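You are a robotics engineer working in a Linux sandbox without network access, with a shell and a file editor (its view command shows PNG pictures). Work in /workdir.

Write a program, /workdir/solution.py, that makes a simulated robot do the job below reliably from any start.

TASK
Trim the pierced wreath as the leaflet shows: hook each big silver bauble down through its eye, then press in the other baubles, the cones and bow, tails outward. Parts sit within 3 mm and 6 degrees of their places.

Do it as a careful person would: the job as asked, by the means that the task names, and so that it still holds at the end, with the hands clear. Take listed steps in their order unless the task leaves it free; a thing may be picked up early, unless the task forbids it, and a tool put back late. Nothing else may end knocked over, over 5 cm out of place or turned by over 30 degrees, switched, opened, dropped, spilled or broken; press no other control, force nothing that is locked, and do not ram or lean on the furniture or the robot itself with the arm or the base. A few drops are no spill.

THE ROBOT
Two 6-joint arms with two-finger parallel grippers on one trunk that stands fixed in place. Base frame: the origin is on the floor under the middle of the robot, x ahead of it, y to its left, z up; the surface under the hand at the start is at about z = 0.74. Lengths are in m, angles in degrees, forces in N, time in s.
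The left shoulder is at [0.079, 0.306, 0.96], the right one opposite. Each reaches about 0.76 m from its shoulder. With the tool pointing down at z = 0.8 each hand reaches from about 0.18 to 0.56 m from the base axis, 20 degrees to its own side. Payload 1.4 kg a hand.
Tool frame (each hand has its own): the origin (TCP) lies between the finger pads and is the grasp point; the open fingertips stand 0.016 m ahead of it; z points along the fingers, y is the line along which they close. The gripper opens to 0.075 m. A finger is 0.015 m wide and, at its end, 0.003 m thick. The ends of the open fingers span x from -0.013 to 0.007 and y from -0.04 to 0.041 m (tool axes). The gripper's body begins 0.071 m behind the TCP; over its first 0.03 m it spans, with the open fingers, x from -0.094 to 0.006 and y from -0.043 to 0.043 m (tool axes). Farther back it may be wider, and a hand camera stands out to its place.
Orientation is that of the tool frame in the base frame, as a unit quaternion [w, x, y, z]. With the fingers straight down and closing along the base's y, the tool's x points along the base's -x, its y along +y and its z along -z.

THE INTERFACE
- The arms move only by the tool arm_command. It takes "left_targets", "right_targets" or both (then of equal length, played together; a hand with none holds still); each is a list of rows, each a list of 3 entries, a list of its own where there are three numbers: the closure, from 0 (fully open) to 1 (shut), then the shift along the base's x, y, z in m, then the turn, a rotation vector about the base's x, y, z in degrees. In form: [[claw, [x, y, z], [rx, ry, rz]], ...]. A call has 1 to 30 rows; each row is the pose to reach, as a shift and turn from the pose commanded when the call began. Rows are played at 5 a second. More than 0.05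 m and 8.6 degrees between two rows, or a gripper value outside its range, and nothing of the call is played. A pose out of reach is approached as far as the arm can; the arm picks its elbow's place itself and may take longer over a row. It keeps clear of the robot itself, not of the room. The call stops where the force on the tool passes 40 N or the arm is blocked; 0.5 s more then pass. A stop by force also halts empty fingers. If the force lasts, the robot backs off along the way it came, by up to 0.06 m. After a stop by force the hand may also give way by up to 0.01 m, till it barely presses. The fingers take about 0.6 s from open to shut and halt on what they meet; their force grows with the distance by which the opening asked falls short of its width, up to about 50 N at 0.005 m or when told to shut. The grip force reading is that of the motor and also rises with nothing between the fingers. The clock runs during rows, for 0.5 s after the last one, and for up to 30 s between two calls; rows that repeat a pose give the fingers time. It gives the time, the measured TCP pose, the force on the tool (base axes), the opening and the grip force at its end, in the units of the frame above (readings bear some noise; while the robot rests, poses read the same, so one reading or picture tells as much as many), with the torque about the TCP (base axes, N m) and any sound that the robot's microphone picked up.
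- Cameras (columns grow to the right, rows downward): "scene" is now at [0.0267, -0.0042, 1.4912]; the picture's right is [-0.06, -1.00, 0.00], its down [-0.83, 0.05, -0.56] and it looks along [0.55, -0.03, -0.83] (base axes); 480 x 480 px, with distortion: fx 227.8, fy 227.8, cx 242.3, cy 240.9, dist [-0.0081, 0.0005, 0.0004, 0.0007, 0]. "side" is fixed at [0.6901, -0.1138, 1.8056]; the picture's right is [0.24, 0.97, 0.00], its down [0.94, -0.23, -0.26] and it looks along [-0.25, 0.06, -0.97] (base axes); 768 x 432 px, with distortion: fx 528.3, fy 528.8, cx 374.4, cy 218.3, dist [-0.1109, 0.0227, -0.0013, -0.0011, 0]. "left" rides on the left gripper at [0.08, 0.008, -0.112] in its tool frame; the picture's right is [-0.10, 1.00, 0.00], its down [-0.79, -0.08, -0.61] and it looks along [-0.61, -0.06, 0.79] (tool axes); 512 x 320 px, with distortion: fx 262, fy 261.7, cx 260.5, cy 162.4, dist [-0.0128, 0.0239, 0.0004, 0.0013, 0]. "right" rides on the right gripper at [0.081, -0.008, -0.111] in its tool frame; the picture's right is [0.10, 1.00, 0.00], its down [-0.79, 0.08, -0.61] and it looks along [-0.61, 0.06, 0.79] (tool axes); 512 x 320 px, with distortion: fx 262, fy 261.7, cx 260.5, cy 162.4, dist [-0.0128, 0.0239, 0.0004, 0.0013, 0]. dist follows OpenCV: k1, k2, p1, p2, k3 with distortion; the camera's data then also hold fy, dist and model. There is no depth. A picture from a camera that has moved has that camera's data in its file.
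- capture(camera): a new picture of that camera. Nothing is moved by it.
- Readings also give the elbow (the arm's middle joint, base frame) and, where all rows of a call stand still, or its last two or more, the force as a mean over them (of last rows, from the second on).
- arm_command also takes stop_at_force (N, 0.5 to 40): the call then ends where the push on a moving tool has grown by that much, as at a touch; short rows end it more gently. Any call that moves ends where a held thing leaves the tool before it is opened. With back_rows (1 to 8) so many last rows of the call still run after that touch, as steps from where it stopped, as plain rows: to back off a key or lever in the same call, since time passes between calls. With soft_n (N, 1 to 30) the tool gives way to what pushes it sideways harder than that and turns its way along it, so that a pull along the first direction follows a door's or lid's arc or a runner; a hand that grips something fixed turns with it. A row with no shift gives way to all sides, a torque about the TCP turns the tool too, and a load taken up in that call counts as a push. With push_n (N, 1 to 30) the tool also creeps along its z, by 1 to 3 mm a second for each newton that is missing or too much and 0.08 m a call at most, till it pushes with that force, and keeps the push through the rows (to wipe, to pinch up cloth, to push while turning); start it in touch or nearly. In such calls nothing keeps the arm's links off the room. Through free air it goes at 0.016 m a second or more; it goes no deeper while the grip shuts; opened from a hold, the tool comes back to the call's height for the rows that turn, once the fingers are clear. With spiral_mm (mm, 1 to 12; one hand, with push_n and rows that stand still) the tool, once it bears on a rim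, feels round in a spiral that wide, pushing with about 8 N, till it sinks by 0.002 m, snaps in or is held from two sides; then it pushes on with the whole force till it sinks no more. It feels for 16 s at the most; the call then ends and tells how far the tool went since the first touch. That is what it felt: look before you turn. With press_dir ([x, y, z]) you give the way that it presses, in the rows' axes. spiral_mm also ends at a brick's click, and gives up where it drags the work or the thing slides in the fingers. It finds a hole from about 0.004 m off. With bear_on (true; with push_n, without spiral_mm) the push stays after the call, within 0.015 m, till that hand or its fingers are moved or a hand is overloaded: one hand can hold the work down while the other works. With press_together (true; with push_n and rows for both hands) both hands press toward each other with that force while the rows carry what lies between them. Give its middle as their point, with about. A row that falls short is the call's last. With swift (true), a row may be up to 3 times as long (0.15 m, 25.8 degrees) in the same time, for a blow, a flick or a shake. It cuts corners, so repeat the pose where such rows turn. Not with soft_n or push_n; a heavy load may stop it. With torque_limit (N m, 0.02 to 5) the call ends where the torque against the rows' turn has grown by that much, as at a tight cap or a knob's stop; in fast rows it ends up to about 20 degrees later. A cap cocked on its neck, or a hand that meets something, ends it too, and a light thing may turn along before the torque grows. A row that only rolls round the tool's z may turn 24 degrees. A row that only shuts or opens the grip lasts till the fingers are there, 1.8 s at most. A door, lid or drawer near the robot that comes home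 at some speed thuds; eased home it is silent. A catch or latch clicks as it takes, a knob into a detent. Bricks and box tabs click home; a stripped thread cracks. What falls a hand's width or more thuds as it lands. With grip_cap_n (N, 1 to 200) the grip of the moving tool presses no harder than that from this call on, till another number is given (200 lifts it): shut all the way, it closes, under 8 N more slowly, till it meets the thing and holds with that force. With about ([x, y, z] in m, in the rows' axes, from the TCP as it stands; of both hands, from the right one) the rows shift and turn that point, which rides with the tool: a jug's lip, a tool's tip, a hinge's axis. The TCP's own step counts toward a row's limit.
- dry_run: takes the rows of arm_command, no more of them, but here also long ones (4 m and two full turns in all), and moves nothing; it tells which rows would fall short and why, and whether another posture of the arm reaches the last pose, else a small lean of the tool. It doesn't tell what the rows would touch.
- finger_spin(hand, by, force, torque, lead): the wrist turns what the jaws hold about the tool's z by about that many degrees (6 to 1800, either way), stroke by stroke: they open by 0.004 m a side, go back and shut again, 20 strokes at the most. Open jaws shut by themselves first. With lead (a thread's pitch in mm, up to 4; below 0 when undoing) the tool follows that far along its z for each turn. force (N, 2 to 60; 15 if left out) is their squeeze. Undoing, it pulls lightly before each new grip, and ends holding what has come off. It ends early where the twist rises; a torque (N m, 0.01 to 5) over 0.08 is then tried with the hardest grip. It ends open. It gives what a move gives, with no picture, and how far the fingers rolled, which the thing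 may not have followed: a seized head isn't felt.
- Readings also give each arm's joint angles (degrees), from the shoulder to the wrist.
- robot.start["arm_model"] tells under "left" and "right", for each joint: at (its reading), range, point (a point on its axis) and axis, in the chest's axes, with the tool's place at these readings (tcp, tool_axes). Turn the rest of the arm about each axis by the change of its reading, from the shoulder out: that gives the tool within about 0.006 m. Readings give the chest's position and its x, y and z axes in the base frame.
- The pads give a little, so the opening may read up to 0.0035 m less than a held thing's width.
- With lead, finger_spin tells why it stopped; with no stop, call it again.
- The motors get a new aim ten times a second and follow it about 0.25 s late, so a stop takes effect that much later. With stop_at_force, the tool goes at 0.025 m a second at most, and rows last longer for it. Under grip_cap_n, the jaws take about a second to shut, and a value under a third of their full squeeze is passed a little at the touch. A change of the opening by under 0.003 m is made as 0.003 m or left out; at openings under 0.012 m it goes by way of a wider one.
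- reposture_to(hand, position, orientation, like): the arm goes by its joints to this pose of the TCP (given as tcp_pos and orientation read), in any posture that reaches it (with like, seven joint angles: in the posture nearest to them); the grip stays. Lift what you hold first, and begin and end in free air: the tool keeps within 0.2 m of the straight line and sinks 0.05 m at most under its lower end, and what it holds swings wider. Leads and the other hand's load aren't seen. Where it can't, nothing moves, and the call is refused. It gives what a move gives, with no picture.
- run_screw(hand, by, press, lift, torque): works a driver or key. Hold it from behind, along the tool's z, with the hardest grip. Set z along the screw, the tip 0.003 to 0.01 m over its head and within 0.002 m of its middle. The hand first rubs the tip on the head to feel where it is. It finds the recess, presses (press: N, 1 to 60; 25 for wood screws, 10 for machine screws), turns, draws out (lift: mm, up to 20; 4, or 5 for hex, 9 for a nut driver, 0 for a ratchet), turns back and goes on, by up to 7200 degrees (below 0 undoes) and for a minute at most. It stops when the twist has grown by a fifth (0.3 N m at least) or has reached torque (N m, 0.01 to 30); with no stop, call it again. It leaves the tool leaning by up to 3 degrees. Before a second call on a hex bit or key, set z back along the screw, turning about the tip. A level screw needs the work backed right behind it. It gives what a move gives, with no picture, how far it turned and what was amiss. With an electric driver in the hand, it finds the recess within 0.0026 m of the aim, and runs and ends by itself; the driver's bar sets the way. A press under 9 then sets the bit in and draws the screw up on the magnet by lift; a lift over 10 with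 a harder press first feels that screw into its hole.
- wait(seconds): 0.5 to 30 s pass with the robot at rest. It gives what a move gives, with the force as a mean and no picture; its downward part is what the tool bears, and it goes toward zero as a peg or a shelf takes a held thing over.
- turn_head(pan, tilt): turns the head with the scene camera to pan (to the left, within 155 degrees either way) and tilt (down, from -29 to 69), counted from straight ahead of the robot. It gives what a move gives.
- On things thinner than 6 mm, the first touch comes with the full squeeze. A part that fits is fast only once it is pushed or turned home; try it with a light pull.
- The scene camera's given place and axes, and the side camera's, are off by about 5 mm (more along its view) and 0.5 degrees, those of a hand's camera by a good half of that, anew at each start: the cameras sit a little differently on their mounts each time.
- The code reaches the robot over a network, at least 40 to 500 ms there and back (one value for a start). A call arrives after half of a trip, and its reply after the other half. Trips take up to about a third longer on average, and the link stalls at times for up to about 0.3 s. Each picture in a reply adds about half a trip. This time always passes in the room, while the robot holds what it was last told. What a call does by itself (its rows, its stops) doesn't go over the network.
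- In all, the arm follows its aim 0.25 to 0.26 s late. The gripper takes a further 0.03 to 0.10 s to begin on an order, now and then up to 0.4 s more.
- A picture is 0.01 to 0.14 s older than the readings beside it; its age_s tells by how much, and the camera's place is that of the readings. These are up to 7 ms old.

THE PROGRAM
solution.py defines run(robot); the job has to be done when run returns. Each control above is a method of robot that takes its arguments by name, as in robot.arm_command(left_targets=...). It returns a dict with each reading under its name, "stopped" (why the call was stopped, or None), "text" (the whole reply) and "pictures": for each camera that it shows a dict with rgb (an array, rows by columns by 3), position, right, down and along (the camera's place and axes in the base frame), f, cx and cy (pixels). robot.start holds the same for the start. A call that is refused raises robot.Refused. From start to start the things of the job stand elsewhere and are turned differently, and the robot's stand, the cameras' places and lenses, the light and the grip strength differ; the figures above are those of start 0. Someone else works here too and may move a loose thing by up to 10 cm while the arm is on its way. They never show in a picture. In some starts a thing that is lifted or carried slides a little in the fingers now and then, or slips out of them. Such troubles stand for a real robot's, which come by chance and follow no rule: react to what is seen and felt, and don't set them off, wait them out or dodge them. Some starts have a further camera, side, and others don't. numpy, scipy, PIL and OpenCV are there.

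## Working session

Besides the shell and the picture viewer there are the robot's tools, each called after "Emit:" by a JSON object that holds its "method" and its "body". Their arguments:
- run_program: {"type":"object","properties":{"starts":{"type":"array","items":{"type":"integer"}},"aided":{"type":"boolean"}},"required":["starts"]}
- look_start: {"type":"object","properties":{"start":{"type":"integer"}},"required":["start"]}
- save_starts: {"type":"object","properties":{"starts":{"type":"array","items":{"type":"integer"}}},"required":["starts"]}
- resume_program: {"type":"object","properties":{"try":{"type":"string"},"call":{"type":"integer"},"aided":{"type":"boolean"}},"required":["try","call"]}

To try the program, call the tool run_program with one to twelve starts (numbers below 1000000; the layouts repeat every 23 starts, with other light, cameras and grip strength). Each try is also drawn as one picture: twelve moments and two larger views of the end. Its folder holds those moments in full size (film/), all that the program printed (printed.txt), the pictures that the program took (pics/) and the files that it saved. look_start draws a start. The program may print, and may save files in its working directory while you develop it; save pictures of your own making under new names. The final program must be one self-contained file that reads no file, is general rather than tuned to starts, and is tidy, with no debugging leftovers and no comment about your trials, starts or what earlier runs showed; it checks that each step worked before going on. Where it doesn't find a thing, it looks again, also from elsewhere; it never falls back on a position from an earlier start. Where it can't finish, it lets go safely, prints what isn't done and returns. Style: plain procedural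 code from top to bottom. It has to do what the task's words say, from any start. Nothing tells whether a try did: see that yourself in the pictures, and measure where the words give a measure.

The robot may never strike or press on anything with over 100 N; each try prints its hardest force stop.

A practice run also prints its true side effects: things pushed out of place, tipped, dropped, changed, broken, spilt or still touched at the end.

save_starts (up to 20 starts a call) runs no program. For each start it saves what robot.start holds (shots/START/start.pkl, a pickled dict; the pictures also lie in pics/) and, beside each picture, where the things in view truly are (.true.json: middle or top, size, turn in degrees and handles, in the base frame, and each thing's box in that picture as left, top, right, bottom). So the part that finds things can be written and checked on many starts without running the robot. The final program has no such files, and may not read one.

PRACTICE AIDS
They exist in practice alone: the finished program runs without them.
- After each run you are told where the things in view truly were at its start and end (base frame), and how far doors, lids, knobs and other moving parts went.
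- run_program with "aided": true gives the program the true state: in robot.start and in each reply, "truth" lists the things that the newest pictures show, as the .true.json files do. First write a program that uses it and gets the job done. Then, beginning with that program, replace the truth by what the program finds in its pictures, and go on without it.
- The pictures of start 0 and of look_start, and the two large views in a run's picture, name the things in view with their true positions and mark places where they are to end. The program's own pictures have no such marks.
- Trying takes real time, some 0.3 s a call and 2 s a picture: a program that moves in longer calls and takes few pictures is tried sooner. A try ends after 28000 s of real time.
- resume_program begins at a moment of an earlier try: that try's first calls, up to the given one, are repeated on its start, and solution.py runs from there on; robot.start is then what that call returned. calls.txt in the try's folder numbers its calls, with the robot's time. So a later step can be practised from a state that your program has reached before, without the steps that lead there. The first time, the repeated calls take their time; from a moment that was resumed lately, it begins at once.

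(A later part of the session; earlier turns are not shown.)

```bash
cd /workdir && cat src/f_find.py src/g_hands.py
```

```text
# ---------------------------------------------------------------- finding the parts

def blob_rays(shape, view):
    """Rays through the spots in a picture that look most like the shape."""
    likeness = cue(view, shape.materials[0])
    size = shape.core * view.focal[0] / (view.pose[2, 3] - TABLE) * 0.45
    blobs = cv2.GaussianBlur(likeness, (0, 0), size) - 0.8 * cv2.GaussianBlur(likeness, (0, 0), 2 * size)
    peaks = np.argwhere((blobs == cv2.dilate(blobs, np.ones((9, 9)))) & (blobs > 0.06))
    peaks = peaks[np.argsort(-blobs[tuple(peaks.T)])[:8]]
    return rays(view, peaks[:, ::-1]) if len(peaks) else np.zeros((0, 3))


def likely_centres(shape, views):
    """Distinct points over the table at which the views agree on a blob like the shape, and their votes."""
    heights, centres = TABLE + shape.core / 2 + np.arange(0, 0.065, 0.004), []
    for view in views:
        sight = blob_rays(shape, view)
        sight = sight[sight[:, 2] < -0.3]
        centres += list((view.pose[:3, 3] + sight * (heights[:, None, None] - view.pose[2, 3]) / sight[:, 2:]).reshape(-1, 3))
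    centres = np.array(centres).reshape(-1, 3)
    centres = centres[(np.abs(centres - world.wreath[:3, 3]) < [0.36, 0.58, 1]).all(1)]
    above = np.minimum(distance_to_room(centres, [], 0.1), centres[:, 2] - TABLE)
    centres = centres[(above > shape.core / 3 - 0.004) & (above < 0.04)]
    merit, chosen = votes(shape, views, centres), []
    for i in np.argsort(-merit):
        if merit[i] > 0.08 and (norm(centres[chosen, :2] - centres[i, :2]) > shape.core + 0.012).all():
            chosen.append(i)
    return centres[chosen], merit[chosen]


def best_views(views, centre, count=4):
    """The nearest views that show a point."""
    views = [view for view in views if seen(view, centre[None])[0]
             and unhidden(view.pose[:3, 3], centre[None] + 0.01 * UP)[0]]
    return sorted(views, key=lambda view: norm(view.pose[:3, 3] - centre))[:count]


def new_part(kind, T):
    return Record(kind=kind, shape=SHAPES[kind], pose=T, holder=None, in_hand=None, views=[], place=None, presses=0,
                  snapped=False, doubted=False, failures=0, strokes=0)


def part_at(place):
    return next((part for part in world.parts if part.place == place), None)


def share_met(fit):
    """How much of a part's outline was found where the fit has it."""
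    return fit.met.sum() / (fit.expected.sum() + 20)


def missing(kind):
    return sum(place == kind for place, _ in PLACES) - sum(part.kind == kind for part in world.parts)


def is_new(part):
    return all(norm(part.pose[:3, 3] - other.pose[:3, 3]) > 0.4 * (part.shape.core + other.shape.core) + 0.008
               for other in world.parts if other is not part and not other.holder)


def find_parts(views):
    """Add the missing parts that the views show clearly; gives those that they only hint at, likeliest first."""
    doubtful = []
    for kind in ("red", "gold", "bow", "silver", "cone", "hook"):
        found = []
        for centre, vote in zip(*likely_centres(SHAPES[kind], views)) if missing(kind) else ():
            part = new_part(kind, pose(centre))
            if len(found) < missing(kind) + 4 and is_new(part) and (near := best_views(views, centre)):
                fit = search_part(part, near, centre)
                part.pose = fit.pose
                found.append((share_met(fit) + vote / 2, part))
        for merit, part in sorted(found, key=lambda pair: -pair[0]):
            print("  candidate", kind, part.pose[:3, 3] * 1e3, "%.2f" % merit, missing(kind), is_new(part))  #D
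            if missing(kind) and is_new(part):
                (world.parts if merit > CLEAR.get(kind, 0.9) else doubtful).append(part)
    return doubtful


CLEAR = {"silver": 1.02, "hook": 0.85}


def look_closely(part):
    """A picture of a part from near by and from a side from which it has not been seen yet."""
    centre, shape, choices = part.pose[:3, 3], part.shape, []
    marks = carry(part.pose, np.vstack([shape.marks * 0.9, [0, 0, 0]])) + 0.004 * UP
    own, others = placed(part.pose, shape.spheres[shape.spheres[:, 3] > 0.01]), part_spheres(part)
    for arm in world.arms.values():
        q, cameras = standpoints(arm, centre, 0.12 + 3 * shape.core, 0.4, 55 * DEG)
        eyes = cameras[:, :3, 3]
        merit = -norm(eyes - centre) / 0.05 - 1.5 * is_parked(arm)
        if part.views:
            earlier = unit(np.array([view.pose[:3, 3] for view in part.views]) - centre)
            merit += 4 * np.minimum(norm(unit(eyes - centre)[:, None] - earlier).min(1), 0.6)
        best = safe_ones(arm, q, merit, 60)
        shown = [(unhidden(eye, marks, others) & in_sight(eye, marks, own)).mean() for eye in eyes[best]]
        if len(best):
            choices.append((arm, q[best], merit[best] + 4 * np.array(shown)))
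    for arm, q, merit in sorted(choices, key=lambda choice: -choice[2].max()):
        try:
            make_way(arm, q[merit.argmax()])
            part.views = part.views[-3:] + [look_from_best(arm, q, merit)]
        except Trouble as trouble:
            print(trouble)
            continue
        if is_on_wreath(part.pose):
            register(part.views[-1])
        return
    raise Trouble(f"the {part.kind} part cannot be looked at")


def settled(shape, T):
    """A fitted pose laid exactly on the table or a board, where it nearly is so."""
    if shape.kind == "hook" and abs(T[2, 1]) > np.cos(12 * DEG):
        T = nudged(T, np.r_[0, 0, 0, np.cross(T[:3, 1] * np.sign(T[2, 1]), UP)])
    spheres = placed(T, shape.spheres)
    gap = (spheres[:, 2] - spheres[:, 3]).min() - support(T[None, :3, 3])[0][0]
    return shifted(T, -gap * UP) if abs(gap) < 2.5 * MM else T


def examine(part):
    """Look at a part till its pose is certain; tells whether it is there at all."""
    part.views = []
    look_closely(part)
    for count in range(2, 6):
        look_closely(part)
        fit = search_part(part, part.views, part.pose[:3, 3])
        telling = fit.met[part.shape.importance == 1].sum()
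        print("  examine", part.kind, fit.pose[:3, 3] * 1e3, "z", fit.pose[:3, 2], fit.met, fit.expected, dev_truth(part))  #D
        if share_met(fit) < 0.45:
            if count > 2:
                dev_mark("lost", part, fit.pose)  #D
                return False
            continue
        part.pose = settled(part.shape, fit.pose)
        if part.kind in ("red", "gold") and telling < 12 and fit.pose[2, 3] > BOARD_TOP + 0.015 and count > 2:
            part.pose = pose(fit.pose[:3, 3])
            break
        if part.kind == "cone" and share_met(fit) > 0.55 and fit.pose[2, 2] > 0.95 and not fit.expected[1]:
            break
        if share_met(fit) > 0.6 and telling >= 20 and telling > 0.5 * fit.expected[part.shape.importance == 1].sum():
            break
    return share_met(fit) >= 0.45


def check_neighbours(part):
    """Make sure in the close pictures of a part that the loose parts around it are still where they were."""
    for other in list(world.parts):
        if other is not part and other.place is None and not other.holder and norm(other.pose[:3, 3] - part.pose[:3, 3]) < 0.15:
            fit = fit_part(other, part.views, other.pose, spring(0.002, 0.05), (5, 3, 2))
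            if len(fit.matches) > 1 and share_met(fit) > 0.6:
                other.pose = fit.pose
            elif fit.expected.sum() > 100 and share_met(fit) < 0.25:
                print("  neighbour gone", other.kind, other.pose[:3, 3], fit.met, fit.expected)  #D
                forget(other)
    find_parts(part.views)


def forget(part):
    world.parts = [other for other in world.parts if other is not part]


def search_table(arms):
    """Survey the table on the given arms' sides, find the boards and then all parts that are missing."""
    views = []
    for arm in world.arms.values():
        park(arm)
    overview = look()
    for arm in arms:
        own = survey(arm)
        find_board(arm.name, [overview] + own)
        views += own
        park(arm)
    world.floor = TABLE
    world.surveyed = [overview] + views  #D
    for part in find_parts(views):
        if missing(part.kind) and is_new(part) and examine(part) and is_new(part):
            world.parts.append(part)


# ---------------------------------------------------------------- fine moves

# Joints stick and then slip, the elbow by several millimetres, so near the work it is kept still.
JOINT_SETS = np.array(list(itertools.product((False, True), repeat=6)))[1:]
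SLIP = np.array([0.06, 0.15, 0.4, 0.14, 0.17, 0.12])
SHOULDER, ELBOW = np.eye(6)[1], np.eye(6)[2]
PINCH = np.array([0, 0, 0.01])


def way_up(T):
    """Straight up from a pose, or slanting forward where the trunk hangs over it."""
    return unit(UP + np.multiply.outer(between(T[..., 0, 3], 0.23, 0.19), [0.7, 0, 0]))


def way_out(T):
    """The steepest direction in which the open fingers at the tool pose T can leave what lies between them."""
    return unit(way_up(T) - T[..., :3, 1] * (T[..., :3, 1] * way_up(T)).sum(-1, keepdims=True))


def creep(arm, waypoints):
    """Pass through close joint waypoints. Moving joints are led by their friction, which is learnt on the spot;
    the aims of the others are put in the middle of it, so that they do not slip."""
    goal = waypoints[-1]
    moving = np.abs(goal - arm.q) > 0.03 * DEG
    way = (np.sign(goal - arm.q) * moving).astype(int)
    goal, joints = goal + 0.8 * (way - arm.lean) * moving * UNLOADED * BACKLASH, np.arange(6)
    lead = friction_lag(arm, goal, way * [1.1, 1.15, 1, 1, 0.9, 0.9]) + arm.leads[way, joints]
    aims = [arm.aim]
    for q in [*waypoints[:-1], goal]:
        aims += ramp(arm, aims[-1], np.where(moving, q, arm.q) + lead, 0.4)
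    play(arm, aims[1:] + aims[-1:] * 3)
    arm.way = way
    arm.leads[way, joints] += np.clip(0.8 * (goal - arm.q), -0.3 * DEG, 0.5 * DEG) * moving


def miss_at(arm, goal, point):
    """The step from the tool to the pose goal, taken at a point that is given in the tool frame."""
    return difference(goal @ pose(point), tool_of(arm) @ pose(point))


def leverage(arm, q, point):
    """How a point of the tool moves and turns with each joint."""
    return jacobian(arm, q, carry(true_tool(arm, q), point[None])[0])


def steer(arm, goal, point, across=0.6 * MM, along=2 * MM):
    """Bring a point of the tool finely to a pose, moving only the joints that are worth it.
    It may miss by so much across and along the arc on which the shoulder moves it."""
    arc = unit(leverage(arm, arm.q, point)[:3, 1])
    weights = np.eye(6) * 2 / DEG
    weights[:3, :3] = 2 * (np.eye(3) / across + np.outer(arc, arc) * (1 / along - 1 / across))
    for _ in range(10):
        miss = weights @ miss_at(arm, goal, point)
        if norm(miss[:3]) < 2 and norm(miss[3:]) < 3.5:
            return True
        A = weights @ leverage(arm, arm.q, point) * DEG
        parts = A * JOINT_SETS[:, None, :]
        steps = np.linalg.solve(np.swapaxes(parts, 1, 2) @ parts + 2 * np.eye(6), (miss @ parts)[..., None])[..., 0]
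        costs = ((steps @ A.T - miss) ** 2).sum(1) + 2 * (steps ** 2).sum(1) + JOINT_SETS @ (SLIP ** 2 * (A ** 2).sum(0))
        creep(arm, [arm.q + steps[costs.argmin()] * DEG])
    return False


def elbow_still(arm, q, goal, point):
    """Joint angles near q, with the same elbow, that put a point of the tool where the pose goal has it."""
    weights = np.repeat([1 / (0.3 * MM), 1 / DEG], 3)
    for _ in range(4):
        miss = difference(goal @ pose(point), true_tool(arm, q, arm.lean) @ pose(point)) * weights
        q = q + np.linalg.lstsq(leverage(arm, q, point) * weights[:, None] * (1 - ELBOW), miss, rcond=None)[0]
    return q, norm(miss)


def glide(arm, goal, point=PINCH, step=0.005):
    """Move a point of the tool on a straight line to a pose nearby, with the elbow still if that will do."""
    start = tool_of(arm) @ pose(point)
    change = difference(goal @ pose(point), start)
    count = int(max(norm(change[:3]) / step, norm(change[3:]) * 0.1 / step)) + 1
    poses = nudged(start, np.linspace(0, 1, count + 1)[:, None] * change) @ pose(-point)
    if elbow_still(arm, arm.q, goal, point)[1] < 1.6:
        line = np.array([elbow_still(arm, arm.q, T, point)[0] for T in poses])
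    else:
        line = joints_for(arm, poses, arm.lean)
    if joint_room(line).min() < -DEG:
        raise Trouble(f"the {arm.name} arm cannot go straight on")
    creep(arm, line[1:] - line[0] + arm.q)


def short_of(arm, goal, point, shift):
    """The pose, off the pose goal by a shift, from which the tool gets there with the elbow still."""
    q, turned = elbow_still(arm, joints_for(arm, goal, arm.lean), shifted(goal, shift), point)
    return true_tool(arm, q, arm.lean) if turned < 4 and joint_room(q) > 0 else shifted(goal, shift)


def on_arc(arm, goal, point, rise):
    """The pose, higher than the pose goal by rise, from which the shoulder alone lowers the tool there."""
    q = joints_for(arm, goal, arm.lean)
    return true_tool(arm, q + SHOULDER * rise / leverage(arm, q, point)[2, 1], arm.lean)


def sink(arm, goal, point):
    """Lower the tool by the shoulder alone, gently, to the height of the pose goal; gives how far it stays above."""
    for _ in range(3):
        above = -miss_at(arm, goal, point)[2]
        if above > 0.4 * MM:
            creep(arm, [arm.q - SHOULDER * above / leverage(arm, arm.q, point)[2, 1]])
    return -miss_at(arm, goal, point)[2]


def bear(arm, force, point):
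    """Press with a force at a point of the tool, by aiming as far beyond as the soft joints need."""
    give = leverage(arm, arm.q, point)[:3].T @ force / STIFFNESS
    arm.way, arm.leads = np.zeros(6), np.minimum(np.abs(arm.leads), 0.3 * DEG) * np.sign(arm.leads)
    aim = np.clip(arm.q + give + friction_lag(arm, arm.q, np.clip(give / DEG, -1, 1)), *LIMITS)
    aims = ramp(arm, arm.aim, aim, 0.3)
    play(arm, aims + aims[-1:] * 3)


def relax(arm):
    """Take all force off the tool."""
    bear(arm, np.zeros(3), np.zeros(3))
```

```bash
cd /workdir && cat src/h_plan.py
```

```text
# ---------------------------------------------------------------- planning grips

TIP, TIP_HALF = 16 * MM, 7.2 * MM
PLAY, RELEASE = 4.5 * MM, 2 * MM
APPROACH = 0.045
# How high each part's origin lies over the wreath's top when it is home, and how it lies on the table.
SEATS = {"silver": [0, 0, 22.2], "hook": [9, 0, 15.3], "red": [0, 0, 20.3], "gold": [0, 0, 20.3], "cone": [0, 0, 15.5],
         "bow": [8, 0, 10]}
LYING = {"silver": [], "hook": [turn(0, 90 * DEG), turn(0, -90 * DEG)], "red": [turn(1, 58 * DEG)],
         "gold": [turn(1, 58 * DEG)], "cone": [turn(1, 90 * DEG)], "bow": [turn(1, 26 * DEG)]}
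HOOK_HEADING = 120 * DEG
ROUND = ("red", "gold", "cone")
# Heights over its seat at which a part may be let go, to be pressed home afterwards, and what that costs.
LIFTS = {"hook": [(7 * MM, 0.3), (13 * MM, 0.6)], "cone": [(9 * MM, 0.5)]}
# Where the fingertips press on each part, and how far apart, in mm.
POKES = {"hook": ([-1, 0, 6.15], 0), "cone": ([0, 0, 22.5], 9), "red": ([0, 0, 18.7], 16), "gold": ([0, 0, 19.3], 16),
         "bow": ([-8, 0, 7], 0)}


def seat(kind, angle, spin):
    """The pose of a part that is home in the place at an angle of the wreath, turned by spin."""
    return world.wreath @ pose(polar(HOLE_CIRCLE, angle * DEG)) @ turn(2, spin) @ pose(np.array(SEATS[kind]) * MM)


def goals(place, any_heading=False):
    """The poses in which a part may end in its place."""
    kind, angle = PLACES[place]
    if any_heading or kind in ROUND:
        return seat(kind, angle, np.arange(24) * 15 * DEG)
    if kind == "silver":
        return seat(kind, angle, heading(polar(1, PLACES[place + 3][1] * DEG) - polar(1, angle * DEG)))[None]
    return seat(kind, angle, HOOK_HEADING if kind == "hook" else angle * DEG)[None]


def nearest_goal(part, place, any_heading=False):
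    """The pose at home that is nearest to a part's."""
    spun = any_heading or part.kind in ROUND
    R = world.wreath[:3, :3].T @ part.pose[:3, :3]
    return seat(part.kind, PLACES[place][1], np.arctan2(R[1, 0] - R[0, 1], R[0, 0] + R[1, 1])) if spun else goals(place)[0]


def pinches(frames, width, depth, up=None, cost=0.0):
    """Grips that close along the y axes of frames, with the fingertips reaching by depth past their origins."""
    count = len(frames)
    G = frames @ turn(1, random.uniform(-np.pi, np.pi, count)) @ turn(2, np.pi * random.integers(2, size=count))
    rise = np.tile(-UP, (count, 1)) if up is None else np.array(up) @ G[:, :3, :3]
    rise = rise * -np.sign(rise[:, 2:])
    along = -TIP_HALF * np.clip(rise[:, 0] / 0.42, -1, 1)
    height = random.uniform(*depth, count) * MM - along * rise[:, 0] - TIP_HALF * np.abs(rise[:, 0])
    height -= (width / 2 + PLAY + 3 * MM) * np.abs(rise[:, 1])
    G = G @ pose(-(np.c_[along, np.zeros(count), np.full(count, TIP)] + rise * height[:, None]))
    return G, np.full(count, width), np.full(count, cost)


def at(count, centre, spins, other=None):
    """Upright frames at a point of a part, or between two, in mm, turned by angles from a range in degrees."""
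    centres = random.uniform(centre, centre if other is None else other, (count, 3))
    return pose(centres * MM) @ turn(2, random.uniform(*spins, count) * DEG)


def sample_grips(shape):
    """Many tool poses in a part's frame at which it can be pinched, their widths and costs."""
    any_way, along, across, flat, count = (-180, 180), (0, 0), (90, 90), [0, 1, 0], 10000
    if shape.radius:
        sets = [pinches(pose(np.zeros(3), Rotation.random(5 * count, random).as_matrix()), 2 * shape.radius, (6, 11))]
    elif shape.kind == "cone":
        sets = [pinches(at(4 * count, [0, 0, 0], any_way), 0.0265, (6, 10)),
                pinches(at(count, [0, 0, -25], any_way), 0.0042, (3, 4), cost=0.5)]
    elif shape.kind == "hook":
        sets = [pinches(at(count, [0, 0, -6], across), 0.0194, (3.6, 3.6), flat),
                pinches(at(count, [0, 0, 0], along, [4, 0, 2]), 0.0079, (4, 6)),
                pinches(at(count, [-2, 0, 0], along, [2, 0, 0]) @ turn(0, 90 * DEG), 0.0123, (0.5, 3), flat, 0.7),
                pinches(at(count, [-9, 0, -32], (55, 125), [-9, 0, -24]), 0.0014, (3.6, 3.6), flat, 1)]
    else:
        sets = [pinches(at(count, [-8, 0, 0], across), 0.0195, (2, 4), UP)]
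    return (np.concatenate(column) for column in zip(*sets))


def useful_grips(part, goal):
    """Grips at which the fingers meet only what they are to hold, many of which suit where the part is or belongs.
    The bow may first be pinched askew; it then squares itself to the fingers."""
    poses, widths, costs = sample_grips(part.shape)
    askew = random.uniform(-15, 15, len(poses)) * (part.kind == "bow") * random.integers(2, size=len(poses))
    firsts = poses @ pose(TIP * UP) @ turn(0, askew * DEG) @ pose(-TIP * UP + np.abs(askew[:, None]) * UP * -0.07 * MM)
    chosen = [random.permutation(len(poses))[:2000]]
    for rest, G in ((part.pose, firsts), (goal, poses)):
        chosen.append(random.permutation(reachable(part, rest[None], G)[2])[:500])
    g = np.unique(np.concatenate(chosen))
    for G, gap, room in ((poses, 0, -1.5 * MM), (firsts, 2 * PLAY, 0)):
        hand = placed(G[g], hand_spheres(widths[g] + gap))
        distance = distance_to_spheres(hand[..., :3].reshape(-1, 3), part.shape.spheres).reshape(len(g), -1)
        g = g[(distance - hand[..., 3]).min(1) > room]
    return Record(poses=poses[g], firsts=firsts[g], widths=widths[g], costs=costs[g] + np.abs(askew[g]) / 12)


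def support(points):
    """The height of the board or the table under each point, and how far the point is within that top's edge."""
    corners = np.array(list(itertools.product((-1, 1), (-1, 1), (0,))))
    things = [carry(world.boxes[name][0], corners * world.boxes[name][1]) for name in BOARDS]
    things += [part.pose[:3, 3] for part in world.parts if not part.holder]
    things.append(carry(world.wreath, polar(0.16, np.arange(12) * 30 * DEG)))
    hull = cv2.convexHull(np.vstack(things)[:, :2].astype(np.float32))
    heights = np.full(len(points), TABLE)
    within = np.array([cv2.pointPolygonTest(hull, (float(x), float(y)), True) for x, y in points[:, :2]])
    for name in BOARDS:
        local = carry(inverse(world.boxes[name][0]), points)[:, :2]
        inside = (BOARDS[name][1] - np.abs(local)).min(1)
        hollow = norm(local[:, None] - DIMPLES).min(1) - BORES["silver"] if name == "left" else 1
        heights[inside > 0], within[inside > 0] = BOARD_TOP, np.minimum(inside, hollow)[inside > 0]
    return heights, within


def stations(part):
    """Poses in which a part can be set down to be taken anew: in a free place of the wreath, or lying."""
    kind, shape = part.kind, part.shape
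    taken = np.array([other.pose[:3, 3] for other in world.parts if other is not part]).reshape(-1, 3)
    hosts = {"silver": ["silver"], "hook": ["cone", "bow"]}.get(kind, [])
    poses = [seat(kind, angle, (np.arange(24) + random.uniform()) * 15 * DEG) for host, angle in PLACES if host in hosts
             and (norm(taken - carry(world.wreath, polar(HOLE_CIRCLE, angle * DEG)[None])) > 0.03).all()]
    if kind == "silver" and not part.holder:
        poses.append(pose(part.pose[:3, 3]) @ turn(2, np.arange(24) * 15 * DEG))
    lyings = LYING[kind]
    if kind in ("red", "gold") and part.pose[2, 2] < 0:
        lyings = lyings + [turn(1, np.arccos(part.pose[2, 2]) - 45 * DEG)]
    for lying in lyings:
        count = 6000
        spins = turn(2, random.uniform(-np.pi, np.pi, count) * (kind in ROUND))
        T = turn(2, random.uniform(-np.pi, np.pi, count)) @ lying @ spins
        T[:, :2, 3] = world.wreath[:2, 3] + random.uniform([-0.25, -0.48], [0.2, 0.4], (count, 2))
        heights, within = support(T[:, :3, 3])
        ends = support(carry(T, shape.marks[:1])[:, 0])
        T[:, 2, 3] = heights - (carry(lying, shape.spheres[:, :3])[:, 2] - shape.spheres[:, 3]).min()
        T = T[(within > 0.004 + shape.core * (heights > TABLE)) & (ends[0] == heights) & (ends[1] > 0)]
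        poses.append(T[room_of(placed(shifted(T, 0.015 * UP), shape.spheres), part, 0.02) > 0.0145][:400 // len(lyings)])
    return np.concatenate(poses + [np.zeros((0, 4, 4))])


def room_of(spheres, part, far):
    """How far each set of spheres keeps from everything but the table and the given part, up to about far."""
    distance = distance_to_room(spheres[..., :3].reshape(-1, 3), part_spheres(part), far + spheres[..., 3].max(initial=0))
    return (distance.reshape(spheres.shape[:-1]) - spheres[..., 3]).min(-1)


def strain(q):
    """The cost of working at the joint angles q: endless at the joints' limits."""
    room = joint_room(q)
    return np.where(room > 2 * DEG, np.maximum(1 - room / (14 * DEG), 0) ** 2, np.inf)


def hand_room(hand, part, fingers, low):
    """How much room sets of the hand's spheres have; fingertips that reach low down may touch what the part lies on."""
    tips, body = hand[:, fingers] + np.multiply.outer(low, [0, 0, 0.006, 0])[:, None], hand[:, ~fingers] + [0, 0, 0, 0.004]
    return np.min([np.minimum((spheres[..., 2] - spheres[..., 3]).min(1) - TABLE, room_of(spheres, part, 0.006))
                   for spheres in (tips, body)], 0)


def lies_low(part, rests):
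    return (part.kind == "hook") & (np.abs(rests[..., 2, 1]) > 0.9)


def crowding(arm, part, rests, grips, widths, play):
    """The further cost of grips for what the hand comes near, there and on its way in and out."""
    T, room, effort = rests @ grips, np.full(len(grips), 0.006), np.zeros(len(grips))
    for out, up in ((0, 0), (0.008, 0), (APPROACH, 0), (0.018, 0), (0.03, 0), (0, 0.02), (0, 0.045)):
        live = np.flatnonzero((room > 0.5 * MM) & np.isfinite(effort))
        if not len(live):
            break
        poses = shifted(T[live], up * way_up(T[live]) + out * way_out(T[live]))
        effort[live] = np.maximum(effort[live], strain(joints_for(arm, poses)))
        hand = placed(poses, hand_spheres(widths[live] + 2 * play[live] * (not up)))
        room[live] = np.minimum(room[live], hand_room(hand, part, hand_spheres(0)[:, 2] > -0.04, lies_low(part, rests[live])))
        if out:
            own = placed(inverse(rests[live]), hand)
            distance = distance_to_spheres(own[..., :3].reshape(-1, 3), part.shape.spheres).reshape(len(live), -1)
            room[live] *= (distance - own[..., 3]).min(1) > -0.5 * MM
    return np.where(room > 0.5 * MM, 2 * (1 - room / 0.006) ** 2 + 0.5 * effort, np.inf)


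HAND_CORNERS = np.vstack([BODY_POINTS[[0, 4, 25, 29, -2, -1]], np.array([[-96, 20, -51, 3], [-96, -20, -51, 3],
                                                                         [-30, 0, -10, 0]]) * MM])


def reachable(part, rests, grips):
    """The arms, rests and grips that go together by a quick check, and the cost of each such set."""
    corners = placed(grips, HAND_CORNERS)
    heights = np.einsum("ri,gci->rgc", rests[:, 2, :3], corners[..., :3]) + rests[:, 2, 3, None, None] - corners[..., 3]
    r, g = np.nonzero((heights.min(2) > TABLE) & (rests[:, 2, :3] @ grips[:, :3, 2].T < -0.4))
    tools = rests[r] @ grips[g]
    costs = np.array([strain(backward(arm, tools) - arm.errors[:6]) for arm in world.arms.values()])
    some = np.flatnonzero(np.isfinite(costs).any(0))
    room = hand_room(placed(tools[some], HAND_CORNERS), part, HAND_CORNERS[:, 2] > -0.04, lies_low(part, rests[r[some]]))
    costs[:, some[room < 0.5 * MM]] = np.inf
    a, e = np.nonzero(np.isfinite(costs))
    return a, r[e], g[e], costs[a, e] + 1 + 0.6 * (1 + tools[e, 2, 2]) + random.uniform(0, 0.05, len(e))


def plan(part, ends):
    """The cheapest chain of grips and resting poses that takes a part to one of the poses ends.

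    Resting poses and grips are the nodes of a graph; an edge joins them where an arm can take or put the part so.
    Only the edges of the most promising chains are checked for room. Gives the first grip and where it leads.
    """
    arms, grips = list(world.arms.values()), useful_grips(part, ends[0])
    rests, size = np.concatenate([ends, stations(part), part.pose[None]]), len(grips.poses)
    if part.holder:
        grips.poses[0], grips.widths[0] = inverse(part.in_hand), part.width
    puts, (a, r, g, costs) = reachable(part, rests[:-1], grips.poses), reachable(part, rests[-1:], grips.firsts)
    sets = [(*puts, 0.0), (*(column[puts[1] >= len(ends)] for column in puts), -1.0), (a, r + len(rests) - 1, g + size, costs, -1.0)]
    for lift, toll in LIFTS.get(part.kind, ()):
        upright = np.flatnonzero(rests[:-1, 2, 2] > 0.9)
        a, r, g, costs = reachable(part, shifted(rests[upright], lift * UP), grips.poses)
        sets.append((a, upright[r], g, costs + toll * (1 + (upright[r] < len(ends))), lift))
    a, r, k, costs, lifts = (np.concatenate(column) for column in zip(*(np.broadcast_arrays(*edges) for edges in sets)))
    poses, g = np.concatenate([grips.poses, grips.firsts]), k % size
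    costs, nodes, count = costs + grips.costs[g], len(rests) + a * size + g, len(rests) + 2 * size
    start = len(rests) + (part.holder is arms[1]) * size if part.holder else len(rests) - 1
    tails, heads = np.where(lifts < 0, r, nodes), np.where(lifts < 0, nodes, r)
    checked, outer = np.zeros(len(costs), bool), (tails == start) | (heads < len(ends))
    for rounds in range(150):
        behind, ahead = distances(tails, heads, costs, count, [start]), distances(heads, tails, costs, count, range(len(ends)))
        through = behind[tails] + costs + ahead[heads]
        if ahead[start] > 100:
            break
        best = np.flatnonzero(through < ahead[start] + 1e-6)
        if checked[best].all():
            first = best[tails[best] == start][0]
            e = first if part.holder else best[tails[best] == heads[first]][0]
            print("  plan cost %.2f" % ahead[start], "rounds", rounds, "edges", len(costs), "legs", [("LR"[a[j]], round(grips.widths[g[j]] * 1e3), round(np.arccos(-(rests[r[j]] @ poses[k[j]])[2, 2]) / DEG), round(max(lifts[j] * 1e3, -1)), round(float(costs[j]), 1)) for j in best[np.argsort(behind[tails[best]])]])  #D
            return Record(arm=arms[a[e]], grip=poses[k[first]], squared=poses[k[e]], width=grips.widths[g[e]],
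                          rest=rests[r[e]], lift=lifts[e], home=r[e] < len(ends), first_cost=costs[first])
        batch = np.argsort(np.where(checked, np.inf, through - 0.7 * outer - 100 * (through < ahead[start] + 1e-6)))[:120]
        for i, arm in enumerate(arms):
            if len(own := batch[(a[batch] == i) & ~checked[batch]]):
                costs[own] += crowding(arm, part, shifted(rests[r[own]], np.maximum(lifts[own, None], 0) * UP),
                                       poses[k[own]], grips.widths[g[own]], np.where(lifts[own] < 0, PLAY, RELEASE))
        checked[batch] = True
    print("  no plan", rounds, "at start", np.isfinite(costs[tails == start]).sum(), (tails == start).sum(), "at goal", np.isfinite(costs[heads < len(ends)]).sum(), (heads < len(ends)).sum(), "grips", len(grips.poses), "edges", len(costs))  #D
    return None


def plan_poke(part, rest):
    """The best way to press on the top of a part with the fingertips, down to a rest."""
    top, gap = POKES[part.kind]
    pokes, widths, _ = pinches(at(3000, top, (-180, 180)), gap * MM, (0, 0), UP)
    arms, (a, _, g, costs) = list(world.arms.values()), reachable(part, rest[None], pokes)
    costs += 3 * (1 + pokes[g, 2, 2])
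    for i, arm in enumerate(arms):
        own = a == i
        costs[own] += crowding(arm, part, rest[None][0 * g[own]], pokes[g[own]], widths[g[own]], 0 * g[own])
    if not np.isfinite(costs).any():
        raise Trouble(f"there is no room to press on the {part.kind} part")
    return Record(arm=arms[a[costs.argmin()]], grip=pokes[g[costs.argmin()]], width=gap * MM)


def ease(part, shifts):
    """How easy a part is to grip once it is shifted: near an arm, with room around it and safely on the table."""
    centres = part.pose[:3, 3] + shifts
    far = np.min([norm((centres - arm.shoulder)[:, :2]) for arm in world.arms.values()], 0)
    room = sum(np.minimum(room_of(placed(pose(centres), np.array([sphere])), part, 0.05), 0.05)
               for sphere in ([0, 0, 0.005, 0], [0, 0, 0.08, 0.01]))
    return room - 2 * np.maximum(far - 0.48, 0) + np.minimum(support(centres)[1], 0) * 0.3


def plan_stroke(part):
    """A stroke of the fingertips that pushes or draws a lying part to where it is easier to grip."""
    own, centre, count = placed(part.pose, part.shape.spheres), part.pose[:3, 3], 30000
    shifts = polar(np.array([[0.02], [0.035], [0.055], [0.08]]), np.arange(36) * 10 * DEG).reshape(-1, 3)
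    passing = shifted(part.pose, np.linspace(0, shifts, 9))
    room = room_of(placed(passing.reshape(-1, 4, 4), part.shape.spheres), part, 0.01).reshape(9, -1)
    gains = (ease(part, shifts) - ease(part, 0 * shifts)) * (room.min(0) > np.minimum(room[0], 0.003) - MM)
    if gains.max() < 0.004:
        raise Trouble(f"there is no better spot for the {part.kind} part")
    s = random.choice(np.flatnonzero(gains > 0.25 * gains.max()), count)
    ways, gap = unit(shifts[s]), 0.013 * (part.kind in ("red", "gold"))
    T = (turn(2, random.uniform(-np.pi, np.pi, count)) @ turn(1, np.pi - random.uniform(0, 68, count) * DEG)
         @ turn(2, random.uniform(-np.pi, np.pi, count)))
    tips = hand_spheres(gap)[hand_spheres(0)[:, 2] > -0.025]
    ground, top = (own[:, 2] - own[:, 3]).min(), (own[:, 2] + own[:, 3]).max()
    heights = ground + (top - ground) * random.uniform(0.1, 0.7, count) * (part.kind != "hook")
    lowest = carry(T, tips[tips[:, 2] == TIP, :3])
    T[:, :3, 3] = np.c_[centre[:2] - lowest[..., :2].mean(1), heights - lowest[..., 2].min(1)]
    best = (-np.inf, None)
    for arm in world.arms.values():
        k = np.flatnonzero(np.isfinite(strain(joints_for(arm, shifted(T, -0.012 * ways)))))[:2500]
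        k = k[hand_room(placed(T[k], HAND_CORNERS), part, HAND_CORNERS[:, 2] > -0.04, k < 0) > 0][:600]
        if not len(k):
            continue
        offsets = (own[:, :3] - carry(T[k], tips[:, :3])[:, :, None]).reshape(len(k), -1, 3)
        radii, along = (tips[:, 3:] + own[:, 3] + MM).ravel(), (offsets * ways[k, None]).sum(-1)
        chord = np.sqrt(np.maximum(radii ** 2 - (offsets ** 2).sum(-1) + along ** 2, 0))
        meets = np.where(chord > 0, along - chord, 1)
        square = ((chord / radii) * (meets < meets.min(1, keepdims=True) + 2 * MM)).max(1)
        starts = shifted(T[k], ways[k] * (meets.min(1, keepdims=True) - 3 * MM))
        costs = np.zeros(len(k))
        for share in (0, 0.33, 0.67, 1):
            rests = shifted(part.pose, shifts[s[k]] * share)
            costs = np.maximum(costs, crowding(arm, part, rests, inverse(part.pose) @ starts, np.full(len(k), gap), 0 * k))
        merits = np.where(square > 0.45, 3 * gains[s[k]] / gains.max() + 2 * square - costs - 12 * norm(shifts[s[k]]), -np.inf)
        i = merits.argmax()
        if merits[i] > best[0]:
            best = merits[i], Record(arm=arm, grip=inverse(part.pose) @ starts[i], width=gap, shift=shifts[s[k[i]]])
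            print("  stroke", arm.name, "merit %.2f square %.2f cost %.2f tilt %.0f" % (merits[i], square[i], costs[i], np.arccos(-starts[i, 2, 2]) / DEG), shifts[s[k[i]]] * 1e3, (starts[i, :3, 3] + TIP * starts[i, :3, 2] - centre) * 1e3, np.isfinite(merits).sum())  #D
    if best[1] is None:
        raise Trouble(f"there is no way to move the {part.kind} part")
    return best[1]


def distances(tails, heads, costs, count, sources):
    """The cost of the cheapest way from the sources to each node of a graph, in eight steps at most."""
    distance = np.full(count, np.inf)
    distance[list(sources)] = 0
    for _ in range(8):
        np.minimum.at(distance, heads, distance[tails] + costs)
    return distance
```

```bash
cd /workdir && cat src/i_carry.py
```

```text
# ---------------------------------------------------------------- taking and putting

FIRM_GRIP, LIGHT_GRIP = 35, 8
GIVE = {"hook": 2 * MM}


def approach(part, leg, gap):
    """Bring the open hand over a part and see from there just where it is; gives the correction to the wreath's frame."""
    arm, goal = leg.arm, part.pose @ leg.grip
    hover = joints_for(arm, shifted(goal, APPROACH * way_out(goal)))
    make_way(arm, hover)
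    set_fingers(arm, gap)
    travel(arm, hover)
    view = look(arm)
    correction = register(view) if is_on_wreath(part.pose) else np.eye(4)
    fit = fit_part(part, [view], part.pose, spring([1.2 * MM, 1.2 * MM, 0.4 * MM], 0.7 * DEG), (6, 4, 3, 2))
    print("  before the grip", difference(fit.pose, part.pose) * np.repeat([1e3, 1 / DEG], 3), fit.met, fit.expected)  #D
    if fit.met.sum() < 0.35 * fit.expected.sum():
        raise Trouble(f"the {part.kind} part has moved")
    part.pose = settled(part.shape, fit.pose)
    return correction


def reach_in(arm, goal, low):
    """Bring the hand from over a pose into it; where that is low, down till the fingertips touch."""
    ready = short_of(arm, goal, PINCH, 0.022 * way_out(goal))
    glide(arm, ready, PINCH, 0.008)
    steer(arm, ready, PINCH, 1.5 * MM, 5 * MM)
    near = on_arc(arm, goal, PINCH, 2.5 * MM) if low else goal
    glide(arm, near)
    steer(arm, near, PINCH, MM, 2 * MM)
    if low:
        sink(arm, goal, PINCH)
        bear(arm, -2.5 * UP, PINCH)
        relax(arm)
    dev_show(arm, "at grip %s" % (miss_at(arm, goal, PINCH) * np.repeat([1e3, 1 / DEG], 3)))  #D


def is_low(part, leg):
    """Whether the fingertips come down on what the part lies on."""
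    return placed(part.pose @ leg.grip, hand_spheres(leg.width))[:, 2].min() - support(part.pose[None, :3, 3])[0][0] < 2 * MM


def is_askew(leg):
    return norm(difference(leg.grip, leg.squared)[3:]) > 3 * DEG


def take(part, leg):
    """Grip a part as planned; gives the correction from the arm's frame to the wreath's."""
    arm, correction = leg.arm, approach(part, leg, leg.width + 2 * PLAY)
    T, low = inverse(correction) @ part.pose, is_low(part, leg)
    reach_in(arm, T @ leg.grip, low)
    set_fingers(arm, 0, grip_cap_n=LIGHT_GRIP if is_askew(leg) else FIRM_GRIP)
    off = difference(inverse(tool_of(arm)) @ T, inverse(leg.grip))
    part.holder, part.width, part.gap = arm, leg.width, arm.gap
    part.in_hand = nudged(inverse(leg.grip), off * [1, 0, not low, 0, 1, 0])
    dev_show(arm, "closed on %.1f" % (leg.width * 1e3))  #D
    if not part.width - GIVE.get(part.kind, 0.005) < arm.gap < part.width + 0.003 + 0.002 * is_askew(leg):
        let_go(part)
        raise Trouble(f"the {part.kind} part was not gripped as planned")
    return correction


def rake(part):
    """Push or draw a lying part with the fingertips to where it is easier to grip."""
    leg = plan_stroke(part)
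    approach(part, leg, leg.width)
    start, low, way = part.pose @ leg.grip, is_low(part, leg), unit(leg.shift)
    reach_in(leg.arm, start, low)
    for share in (0.34, 0.67, 1):
        glide(leg.arm, shifted(start, share * (leg.shift + 4 * MM * way) - low * MM * UP), PINCH, 0.004)
    part.pose, end = shifted(part.pose, leg.shift), tool_of(leg.arm)
    dev_show(leg.arm, "raked")  #D
    glide(leg.arm, shifted(end, 0.01 * way_up(end) - 0.003 * way))
    glide(leg.arm, shifted(end, APPROACH * way_up(end)), PINCH, 0.008)


def has_slipped(part):
    """Whether the fingers have closed further on a held part: it may then hang in them any way, or be gone."""
    return abs(part.holder.gap - part.gap) > 0.001 + 0.05 * part.gap


def check_grip(part):
    if has_slipped(part):
        raise Trouble(f"the {part.kind} part has slipped in the fingers")


def set_upright(part):
    """Right a gripped part that leans in a hole: if it were pulled so, it would jam and take the hole along."""
    arm = part.holder
    pivot = carry(part.in_hand, part.shape.marks[:1] + 0.01 * UP)[0]
    lean = np.cross((tool_of(arm) @ part.in_hand)[:3, 2], UP)
    if norm(lean) > 1.5 * DEG:
        goal = nudged(tool_of(arm) @ pose(pivot), np.r_[MM * UP, lean]) @ pose(-pivot)
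        glide(arm, goal, pivot)
        steer(arm, goal, pivot, MM, 3 * MM)


def lift(part, leg):
    """Lift a gripped part; if it slips, or the wreath comes along with it, put it back."""
    arm, standing = part.holder, part.kind != "silver" and part.pose[2, 2] > np.cos(15 * DEG)
    start, tip = tool_of(arm), carry(part.in_hand, part.shape.marks[:1])[0] if standing else PINCH
    try:
        if standing:
            set_upright(part)
        upright = tool_of(arm)
        if standing and (depth := depth_of(part, part.pose)):
            glide(arm, shifted(upright, (depth + 0.004) * UP), tip, 0.003)
            register(look(arm))
        glide(arm, shifted(upright, 0.04 * way_up(upright)), tip, 0.004 if standing else 0.007)
        if is_askew(leg):
            set_fingers(arm, 0, grip_cap_n=FIRM_GRIP)
            part.gap, part.in_hand = max(arm.gap, part.width - 0.002), inverse(leg.squared)
        check_grip(part)
    except Trouble:
        glide(arm, shifted(start, 0.002 * UP), tip)
        let_go(part)
        raise
    part.presses, part.snapped = 0, False


def clear_of_hand(arm, eyes, points):
    """Whether the line of sight from each eye through each point passes the arm's gripper with a margin."""
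    frame = inverse(tool_of(arm))
    eyes, points = carry(frame, eyes)[:, None], carry(frame, points)
    clear = np.ones((len(eyes), len(points)), bool)
    for piece in gripper_pieces(arm.gap) + BODY_PIECES:
        faces = np.unique(ConvexHull(piece).equations.round(5), axis=0)
        slope = (points - eyes) @ faces[:, :3].T + 1e-12
        meets = (2.5 * MM - faces[:, 3] - eyes @ faces[:, :3].T) / slope
        clear &= np.where(slope < 0, meets, 0).max(-1) > np.where(slope > 0, meets, np.inf).min(-1)
    return clear


def plain_behind(eyes, points):
    """Whether each point shows against something else than the small balls along the wreath's rims."""
    sight = points - eyes[:, None]
    ground = points + sight * (WREATH_TOP - 0.003 - points[:, 2:]) / sight[..., 2:]
    aside = np.abs(norm(ground[..., :2] - world.wreath[:2, 3]) - HOLE_CIRCLE)
    return (aside < 0.023) | (aside > 0.06)


def watch(part, fit):
    """A picture of a held part's stem, leg or eye from the other hand, across the way in which its fit is doubtful."""
    holder, arm = part.holder, other_arm(part.holder)
    marks = carry(tool_of(holder) @ part.in_hand, np.linspace(part.shape.marks[0], part.shape.root, 6))
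    q, cameras = standpoints(arm, marks[2], 0.14, 0.42, 72 * DEG)
    eyes, earlier = cameras[:, :3, 3], unit(np.array([view.pose[:3, 3] for view in part.views]) - marks[2])
    sights, doubtful = unit(eyes - marks[2]), np.r_[np.linalg.eigh(tip_doubt(part, fit))[1][:, 1], 0]
    across = np.cross(doubtful, unit(marks[0] - marks[-1])) if part.kind != "silver" else UP
    shown = clear_of_hand(holder, eyes, marks) * (0.7 + 0.3 * plain_behind(eyes, marks))
    merit = (5 * np.abs(sights @ across) + 4 * np.minimum(norm(sights[:, None] - earlier).min(1), 0.5)
             - norm(eyes - marks[2]) / 0.07)
    best = safe_ones(arm, q, merit + 10 * shown.mean(1), 80)
    body = part.shape.spheres[part.shape.spheres[:, 3] > 0.01]
    covers = np.vstack([placed(tool_of(holder) @ part.in_hand, body)] + part_spheres())
    shown = [(shown[i] * in_sight(eyes[i], marks, covers)).mean() for i in best]
    return look_from_best(arm, q[best], merit[best] + 10 * np.array(shown))


def fit_in_hand(part, views, tool, angles):
    """The best fit of a held part, which may have slid in the fingers or turned about the line between them."""
    R, free = np.kron(np.eye(2), tool[:3, :3]), 8 * DEG if part.kind in ("red", "gold") else 2 * DEG
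    stiffness = R @ spring([1.5 * MM, 0.4 * MM * views[0].slack, 1.5 * MM], [free, 5 * DEG, free]) @ R.T
    fits, merits = [], []
    for angle in angles:
        turned = pose(PINCH) @ turn(1, angle * DEG) @ pose(-PINCH)
        fits.append(fit := fit_part(part, views, tool @ turned @ part.in_hand, stiffness))
        merits.append(merit_of(part.shape, fit) - abs(angle) / 5)
        if is_certain(part, fit) and angle == 0:
            break
    return fits[np.argmax(merits)]


def tip_doubt(part, fit):
    """The covariance of where a fit has the part's tip, as seen from above."""
    lever = np.c_[np.eye(3), np.cross(np.eye(3), fit.pose[:3, :3] @ part.shape.marks[0]).T][:2]
    return lever @ fit.covariance @ lever.T


def is_certain(part, fit):
    """Whether a fit has clearly met the part's stem, leg or eye, from sides enough to tell where its tip is."""
    telling = part.shape.importance == 1
    shares = [edges.met[telling[edges.pieces]].sum() / (telling[edges.pieces].sum() + 3) for edges in fit.matches]
    return sum(share > 0.5 for share in shares) >= 2 and np.linalg.eigvalsh(tip_doubt(part, fit))[1] < (1.1 * MM) ** 2


def measure_in_hand(part, on_wreath):
    """See from both hands how a part sits in the fingers; gives the correction from the arm's frame to the wreath's."""
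    arm = part.holder
    part.views = [look(arm)]
    correction = register(part.views[0]) if on_wreath else np.eye(4)
    tool = correction @ tool_of(arm)
    fit = fit_in_hand(part, part.views, tool, [0])
    for _ in range(3 if on_wreath else 1):
        try:
            part.views.append(view := watch(part, fit))
        except Trouble as trouble:
            print(trouble)
            continue
        view.slack = 2
        if on_wreath:
            register(view)
        fit = fit_in_hand(part, part.views, tool, [0, 9, -9, 18, -18, 30, -30, 44, -44])
        print("  in hand", difference(inverse(tool) @ fit.pose, part.in_hand) * np.repeat([1e3, 1 / DEG], 3), fit.met, fit.expected, np.array([e.met[part.shape.importance[e.pieces] == 1].sum() for e in fit.matches]), "doubt", np.linalg.eigvalsh(tip_doubt(part, fit)) ** .5 * 1e3, dev_truth(part))  #D
        if is_certain(part, fit):
            break
    dev_mark("hand", part, fit.pose, tool)  #D
    if on_wreath and not world.wreath_sure and not any(view.registered for view in part.views):
        raise WreathLost("the wreath is not made out")
    if share_met(fit) < 0.3:
        part.gap = OPENING
        raise Trouble(f"the {part.kind} part is not seen in the fingers")
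    part.in_hand = inverse(tool) @ fit.pose
    return correction


def depth_of(part, rest):
    """How far a part at rest reaches into the wreath."""
    spheres = placed(rest, part.shape.spheres)
    return max(WREATH_TOP - (spheres[:, 2] - spheres[:, 3]).min(), 0) * is_on_wreath(rest)


def spun_to_suit(part, rest):
    """A resting pose of a round part, spun about its axis so that the hand turns least."""
    if part.kind in ROUND:
        R = rest[:3, :3].T @ (tool_of(part.holder) @ part.in_hand)[:3, :3]
        return rest @ turn(2, np.arctan2(R[1, 0] - R[0, 1], R[0, 0] + R[1, 1]))
    return rest


def lower(part, rest, correction):
    """Bring a held part down to its rest; tells whether it went in."""
    arm, depth = part.holder, depth_of(part, rest)
    goal = inverse(correction) @ rest @ inverse(part.in_hand)
    tip = carry(part.in_hand, part.shape.marks[:1] * (part.kind != "silver"))[0]
    loose = part.kind == "silver" or not depth
    mouth = goal if loose else shifted(goal, (depth - MM) * UP)
    above = on_arc(arm, mouth, tip, 4.5 * MM)
    ready = short_of(arm, above, tip, 0.008 * UP)
    glide(arm, ready, tip)
    steer(arm, ready, tip, 1.5 * MM, 4 * MM)
    glide(arm, above, tip)
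    steer(arm, above, tip)
    dev_show(arm, "above %s" % (miss_at(arm, above, tip) * np.repeat([1e3, 1 / DEG], 3)))  #D
    stays = sink(arm, shifted(mouth, -3 * MM * UP * (not loose)), tip)
    dev_show(arm, "sunk %s stays %.1f" % (miss_at(arm, mouth, tip) * np.repeat([1e3, 1 / DEG], 3), stays * 1e3))  #D
    if loose:
        bear(arm, -3 * UP * (depth > 0), tip)
        dev_show(arm, "bears %s" % (miss_at(arm, goal, tip) * np.repeat([1e3, 1 / DEG], 3)))  #D
        return -miss_at(arm, goal, tip)[2] < 3 * MM
    for force in (2, 4, 7):
        if stays < 1.5 * MM:
            glide(arm, shifted(tool_of(arm), miss_at(arm, goal, tip)[2] * UP), tip, 0.003)
        bear(arm, -force * UP, tip)
        dev_show(arm, "bears %.1f %s" % (force, miss_at(arm, goal, tip) * np.repeat([1e3, 1 / DEG], 3)))  #D
        stays = -miss_at(arm, mouth, tip)[2] + 3 * MM
        if -miss_at(arm, goal, tip)[2] < 0.45 * depth:
            return True
    return False


def press(part, arm, point):
    """Press down harder and harder till something snaps home."""
    for force in (8, 14, 20, 26, 32):
        if "snap" not in world.heard and not part.snapped:
            bear(arm, -force * UP, point)
            dev_show(arm, "press %d" % force)  #D
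    relax(arm)
    part.presses += 1


def has_snapped(part, place):
    """Whether a part was heard to snap home; it then counts as placed, unless it is to be turned a certain way."""
    part.snapped |= "snap" in world.heard
    if part.snapped and part.kind != "bow":
        part.place = place
    return part.snapped


def let_go(part):
    arm = part.holder
    relax(arm)
    part.pose, part.holder = tool_of(arm) @ part.in_hand, None
    set_fingers(arm, max(arm.gap + 0.002, part.width) + 2 * RELEASE)
    start = tool_of(arm)
    glide(arm, short_of(arm, start, PINCH, 0.022 * way_out(start)))
    glide(arm, shifted(start, APPROACH * way_out(start)), PINCH, 0.008)


def check_eye(hook, place):
    """Make sure in the pictures of a held hook that the eye of the bauble in a place still lies over the hole."""
    fit = fit_part(part_at(place), hook.views, goals(place)[0], spring(MM, [3 * DEG, 3 * DEG, 10 * DEG]))
    off = carry(fit.pose, SHAPES["silver"].marks)[0] - carry(goals(place)[0], SHAPES["silver"].marks)[0]
    print("  eye", off * 1e3, fit.met, fit.expected)  #D
    if fit.expected[1:].sum() > 30 and (fit.met[1:].sum() < 0.2 * fit.expected[1:].sum() or norm(off) > 4 * MM):
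        if not part_at(place).doubted:
            part_at(place).doubted, part_at(place).place = True, None
            set_down(hook)
            raise Trouble("the silver bauble's eye is not over the hole")


def put(part, leg, place, ends):
    """Carry a held part to its next rest on the way to one of the poses ends, and leave it there."""
    arm = part.holder
    for _ in range(4):
        depth = depth_of(part, leg.rest)
        hover = joints_for(arm, shifted(leg.rest, (depth + 0.016) * UP) @ inverse(part.in_hand))
        make_way(arm, hover)
        travel(arm, hover)
        check_grip(part)
        correction = measure_in_hand(part, depth > 0)
        leg.rest = spun_to_suit(part, leg.rest)
        if norm(difference(inverse(correction) @ leg.rest, tool_of(arm) @ part.in_hand)[3:]) < 5 * DEG:
            break
        leg = plan(part, ends) or leg
    if leg.home and part.kind == "hook":
        check_eye(part, place - 3)
    world.heard = ""
    if not lower(part, shifted(leg.rest, leg.lift * UP), correction):
        relax(arm)
        glide(arm, shifted(tool_of(arm), 0.016 * UP))
        raise Trouble(f"the {part.kind} part does not go in")
    if leg.home and not leg.lift and part.kind != "silver":
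        press(part, arm, carry(part.in_hand, part.shape.marks[:1])[0])
    home = leg.home and has_snapped(part, place)
    print("  left at", difference(correction @ tool_of(arm) @ part.in_hand, leg.rest) * np.repeat([1e3, 1 / DEG], 3))  #D
    let_go(part)
    part.pose, part.failures = shifted(leg.rest, leg.lift * UP * (leg.home and not home)), 0


def turn_home(part, leg, place, correction):
    """Turn a gripped part that already stands in its place till it is as it should be, and press it home."""
    arm, pivot = part.holder, carry(part.in_hand, part.shape.marks[:1] * [1, 1, 0.5] * (part.kind != "silver"))[0]
    goal = inverse(correction) @ spun_to_suit(part, leg.rest) @ inverse(part.in_hand)
    level = shifted(goal, (MM - miss_at(arm, goal, pivot)[2]) * UP)
    world.heard = ""
    glide(arm, level, pivot)
    steer(arm, level, pivot, MM, 3 * MM)
    dev_show(arm, "turned %s" % (miss_at(arm, goal, pivot) * np.repeat([1e3, 1 / DEG], 3)))  #D
    bear(arm, -3 * UP, pivot)
    if part.kind != "silver":
        press(part, arm, pivot)
        has_snapped(part, place)
    let_go(part)
    part.pose = leg.rest


def set_down(part):
    """Leave a held part on a free spot of the table, however it is held."""
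    arm, count = part.holder, 3000
    T = turn(2, random.uniform(-np.pi, np.pi, count)) @ tool_of(arm)
    T[:, :2, 3] = world.wreath[:2, 3] + random.uniform([-0.2, -0.4], [0.15, 0.3], (count, 2))
    spheres = placed(T, np.vstack([hand_spheres(arm.gap + 0.008), load_spheres(arm)]))
    drop = (spheres[..., 2] - spheres[..., 3]).min(1) - TABLE - 0.003
    T[:, 2, 3], spheres[..., 2] = T[:, 2, 3] - drop, spheres[..., 2] - drop[:, None]
    heights, within = support((T @ part.in_hand)[:, :3, 3])
    hover = joints_for(arm, shifted(T, APPROACH * UP))
    merit = np.minimum(room_of(spheres, part, 0.02), within / 3) - (heights > TABLE)
    best = np.argmax(merit - strain(joints_for(arm, T)) / 100 - strain(hover) / 100)
    make_way(arm, hover[best])
    travel(arm, hover[best])
    glide(arm, T[best])
    let_go(part)


def poke(part, place):
    """Press a part that stands in its place home with the fingertips."""
    rest = nearest_goal(part, place, True)
    leg = plan_poke(part, rest)
    arm, correction = leg.arm, approach(part, leg, leg.width)
    T = inverse(correction) @ part.pose
    point = carry(inverse(leg.grip), np.array([POKES[part.kind][0]]) * MM)[0]
    goal = pose(carry(T @ leg.grip, point[None])[0], (rest @ leg.grip)[:3, :3]) @ pose(-point)
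    near = on_arc(arm, goal, point, 3.5 * MM)
    ready = short_of(arm, near, point, 0.012 * UP)
    glide(arm, ready, point, 0.008)
    steer(arm, ready, point, 1.5 * MM, 4 * MM)
    glide(arm, near, point)
    steer(arm, near, point, MM, 2 * MM)
    world.heard = ""
    dev_show(arm, "poke from %s" % (miss_at(arm, goal, point) * np.repeat([1e3, 1 / DEG], 3)))  #D
    sink(arm, goal, point)
    bear(arm, -3 * UP, point)
    press(part, arm, point)
    if has_snapped(part, place):
        part.pose = rest
    glide(arm, shifted(tool_of(arm), 0.015 * UP))
    glide(arm, shifted(goal, APPROACH * UP), PINCH, 0.008)
```

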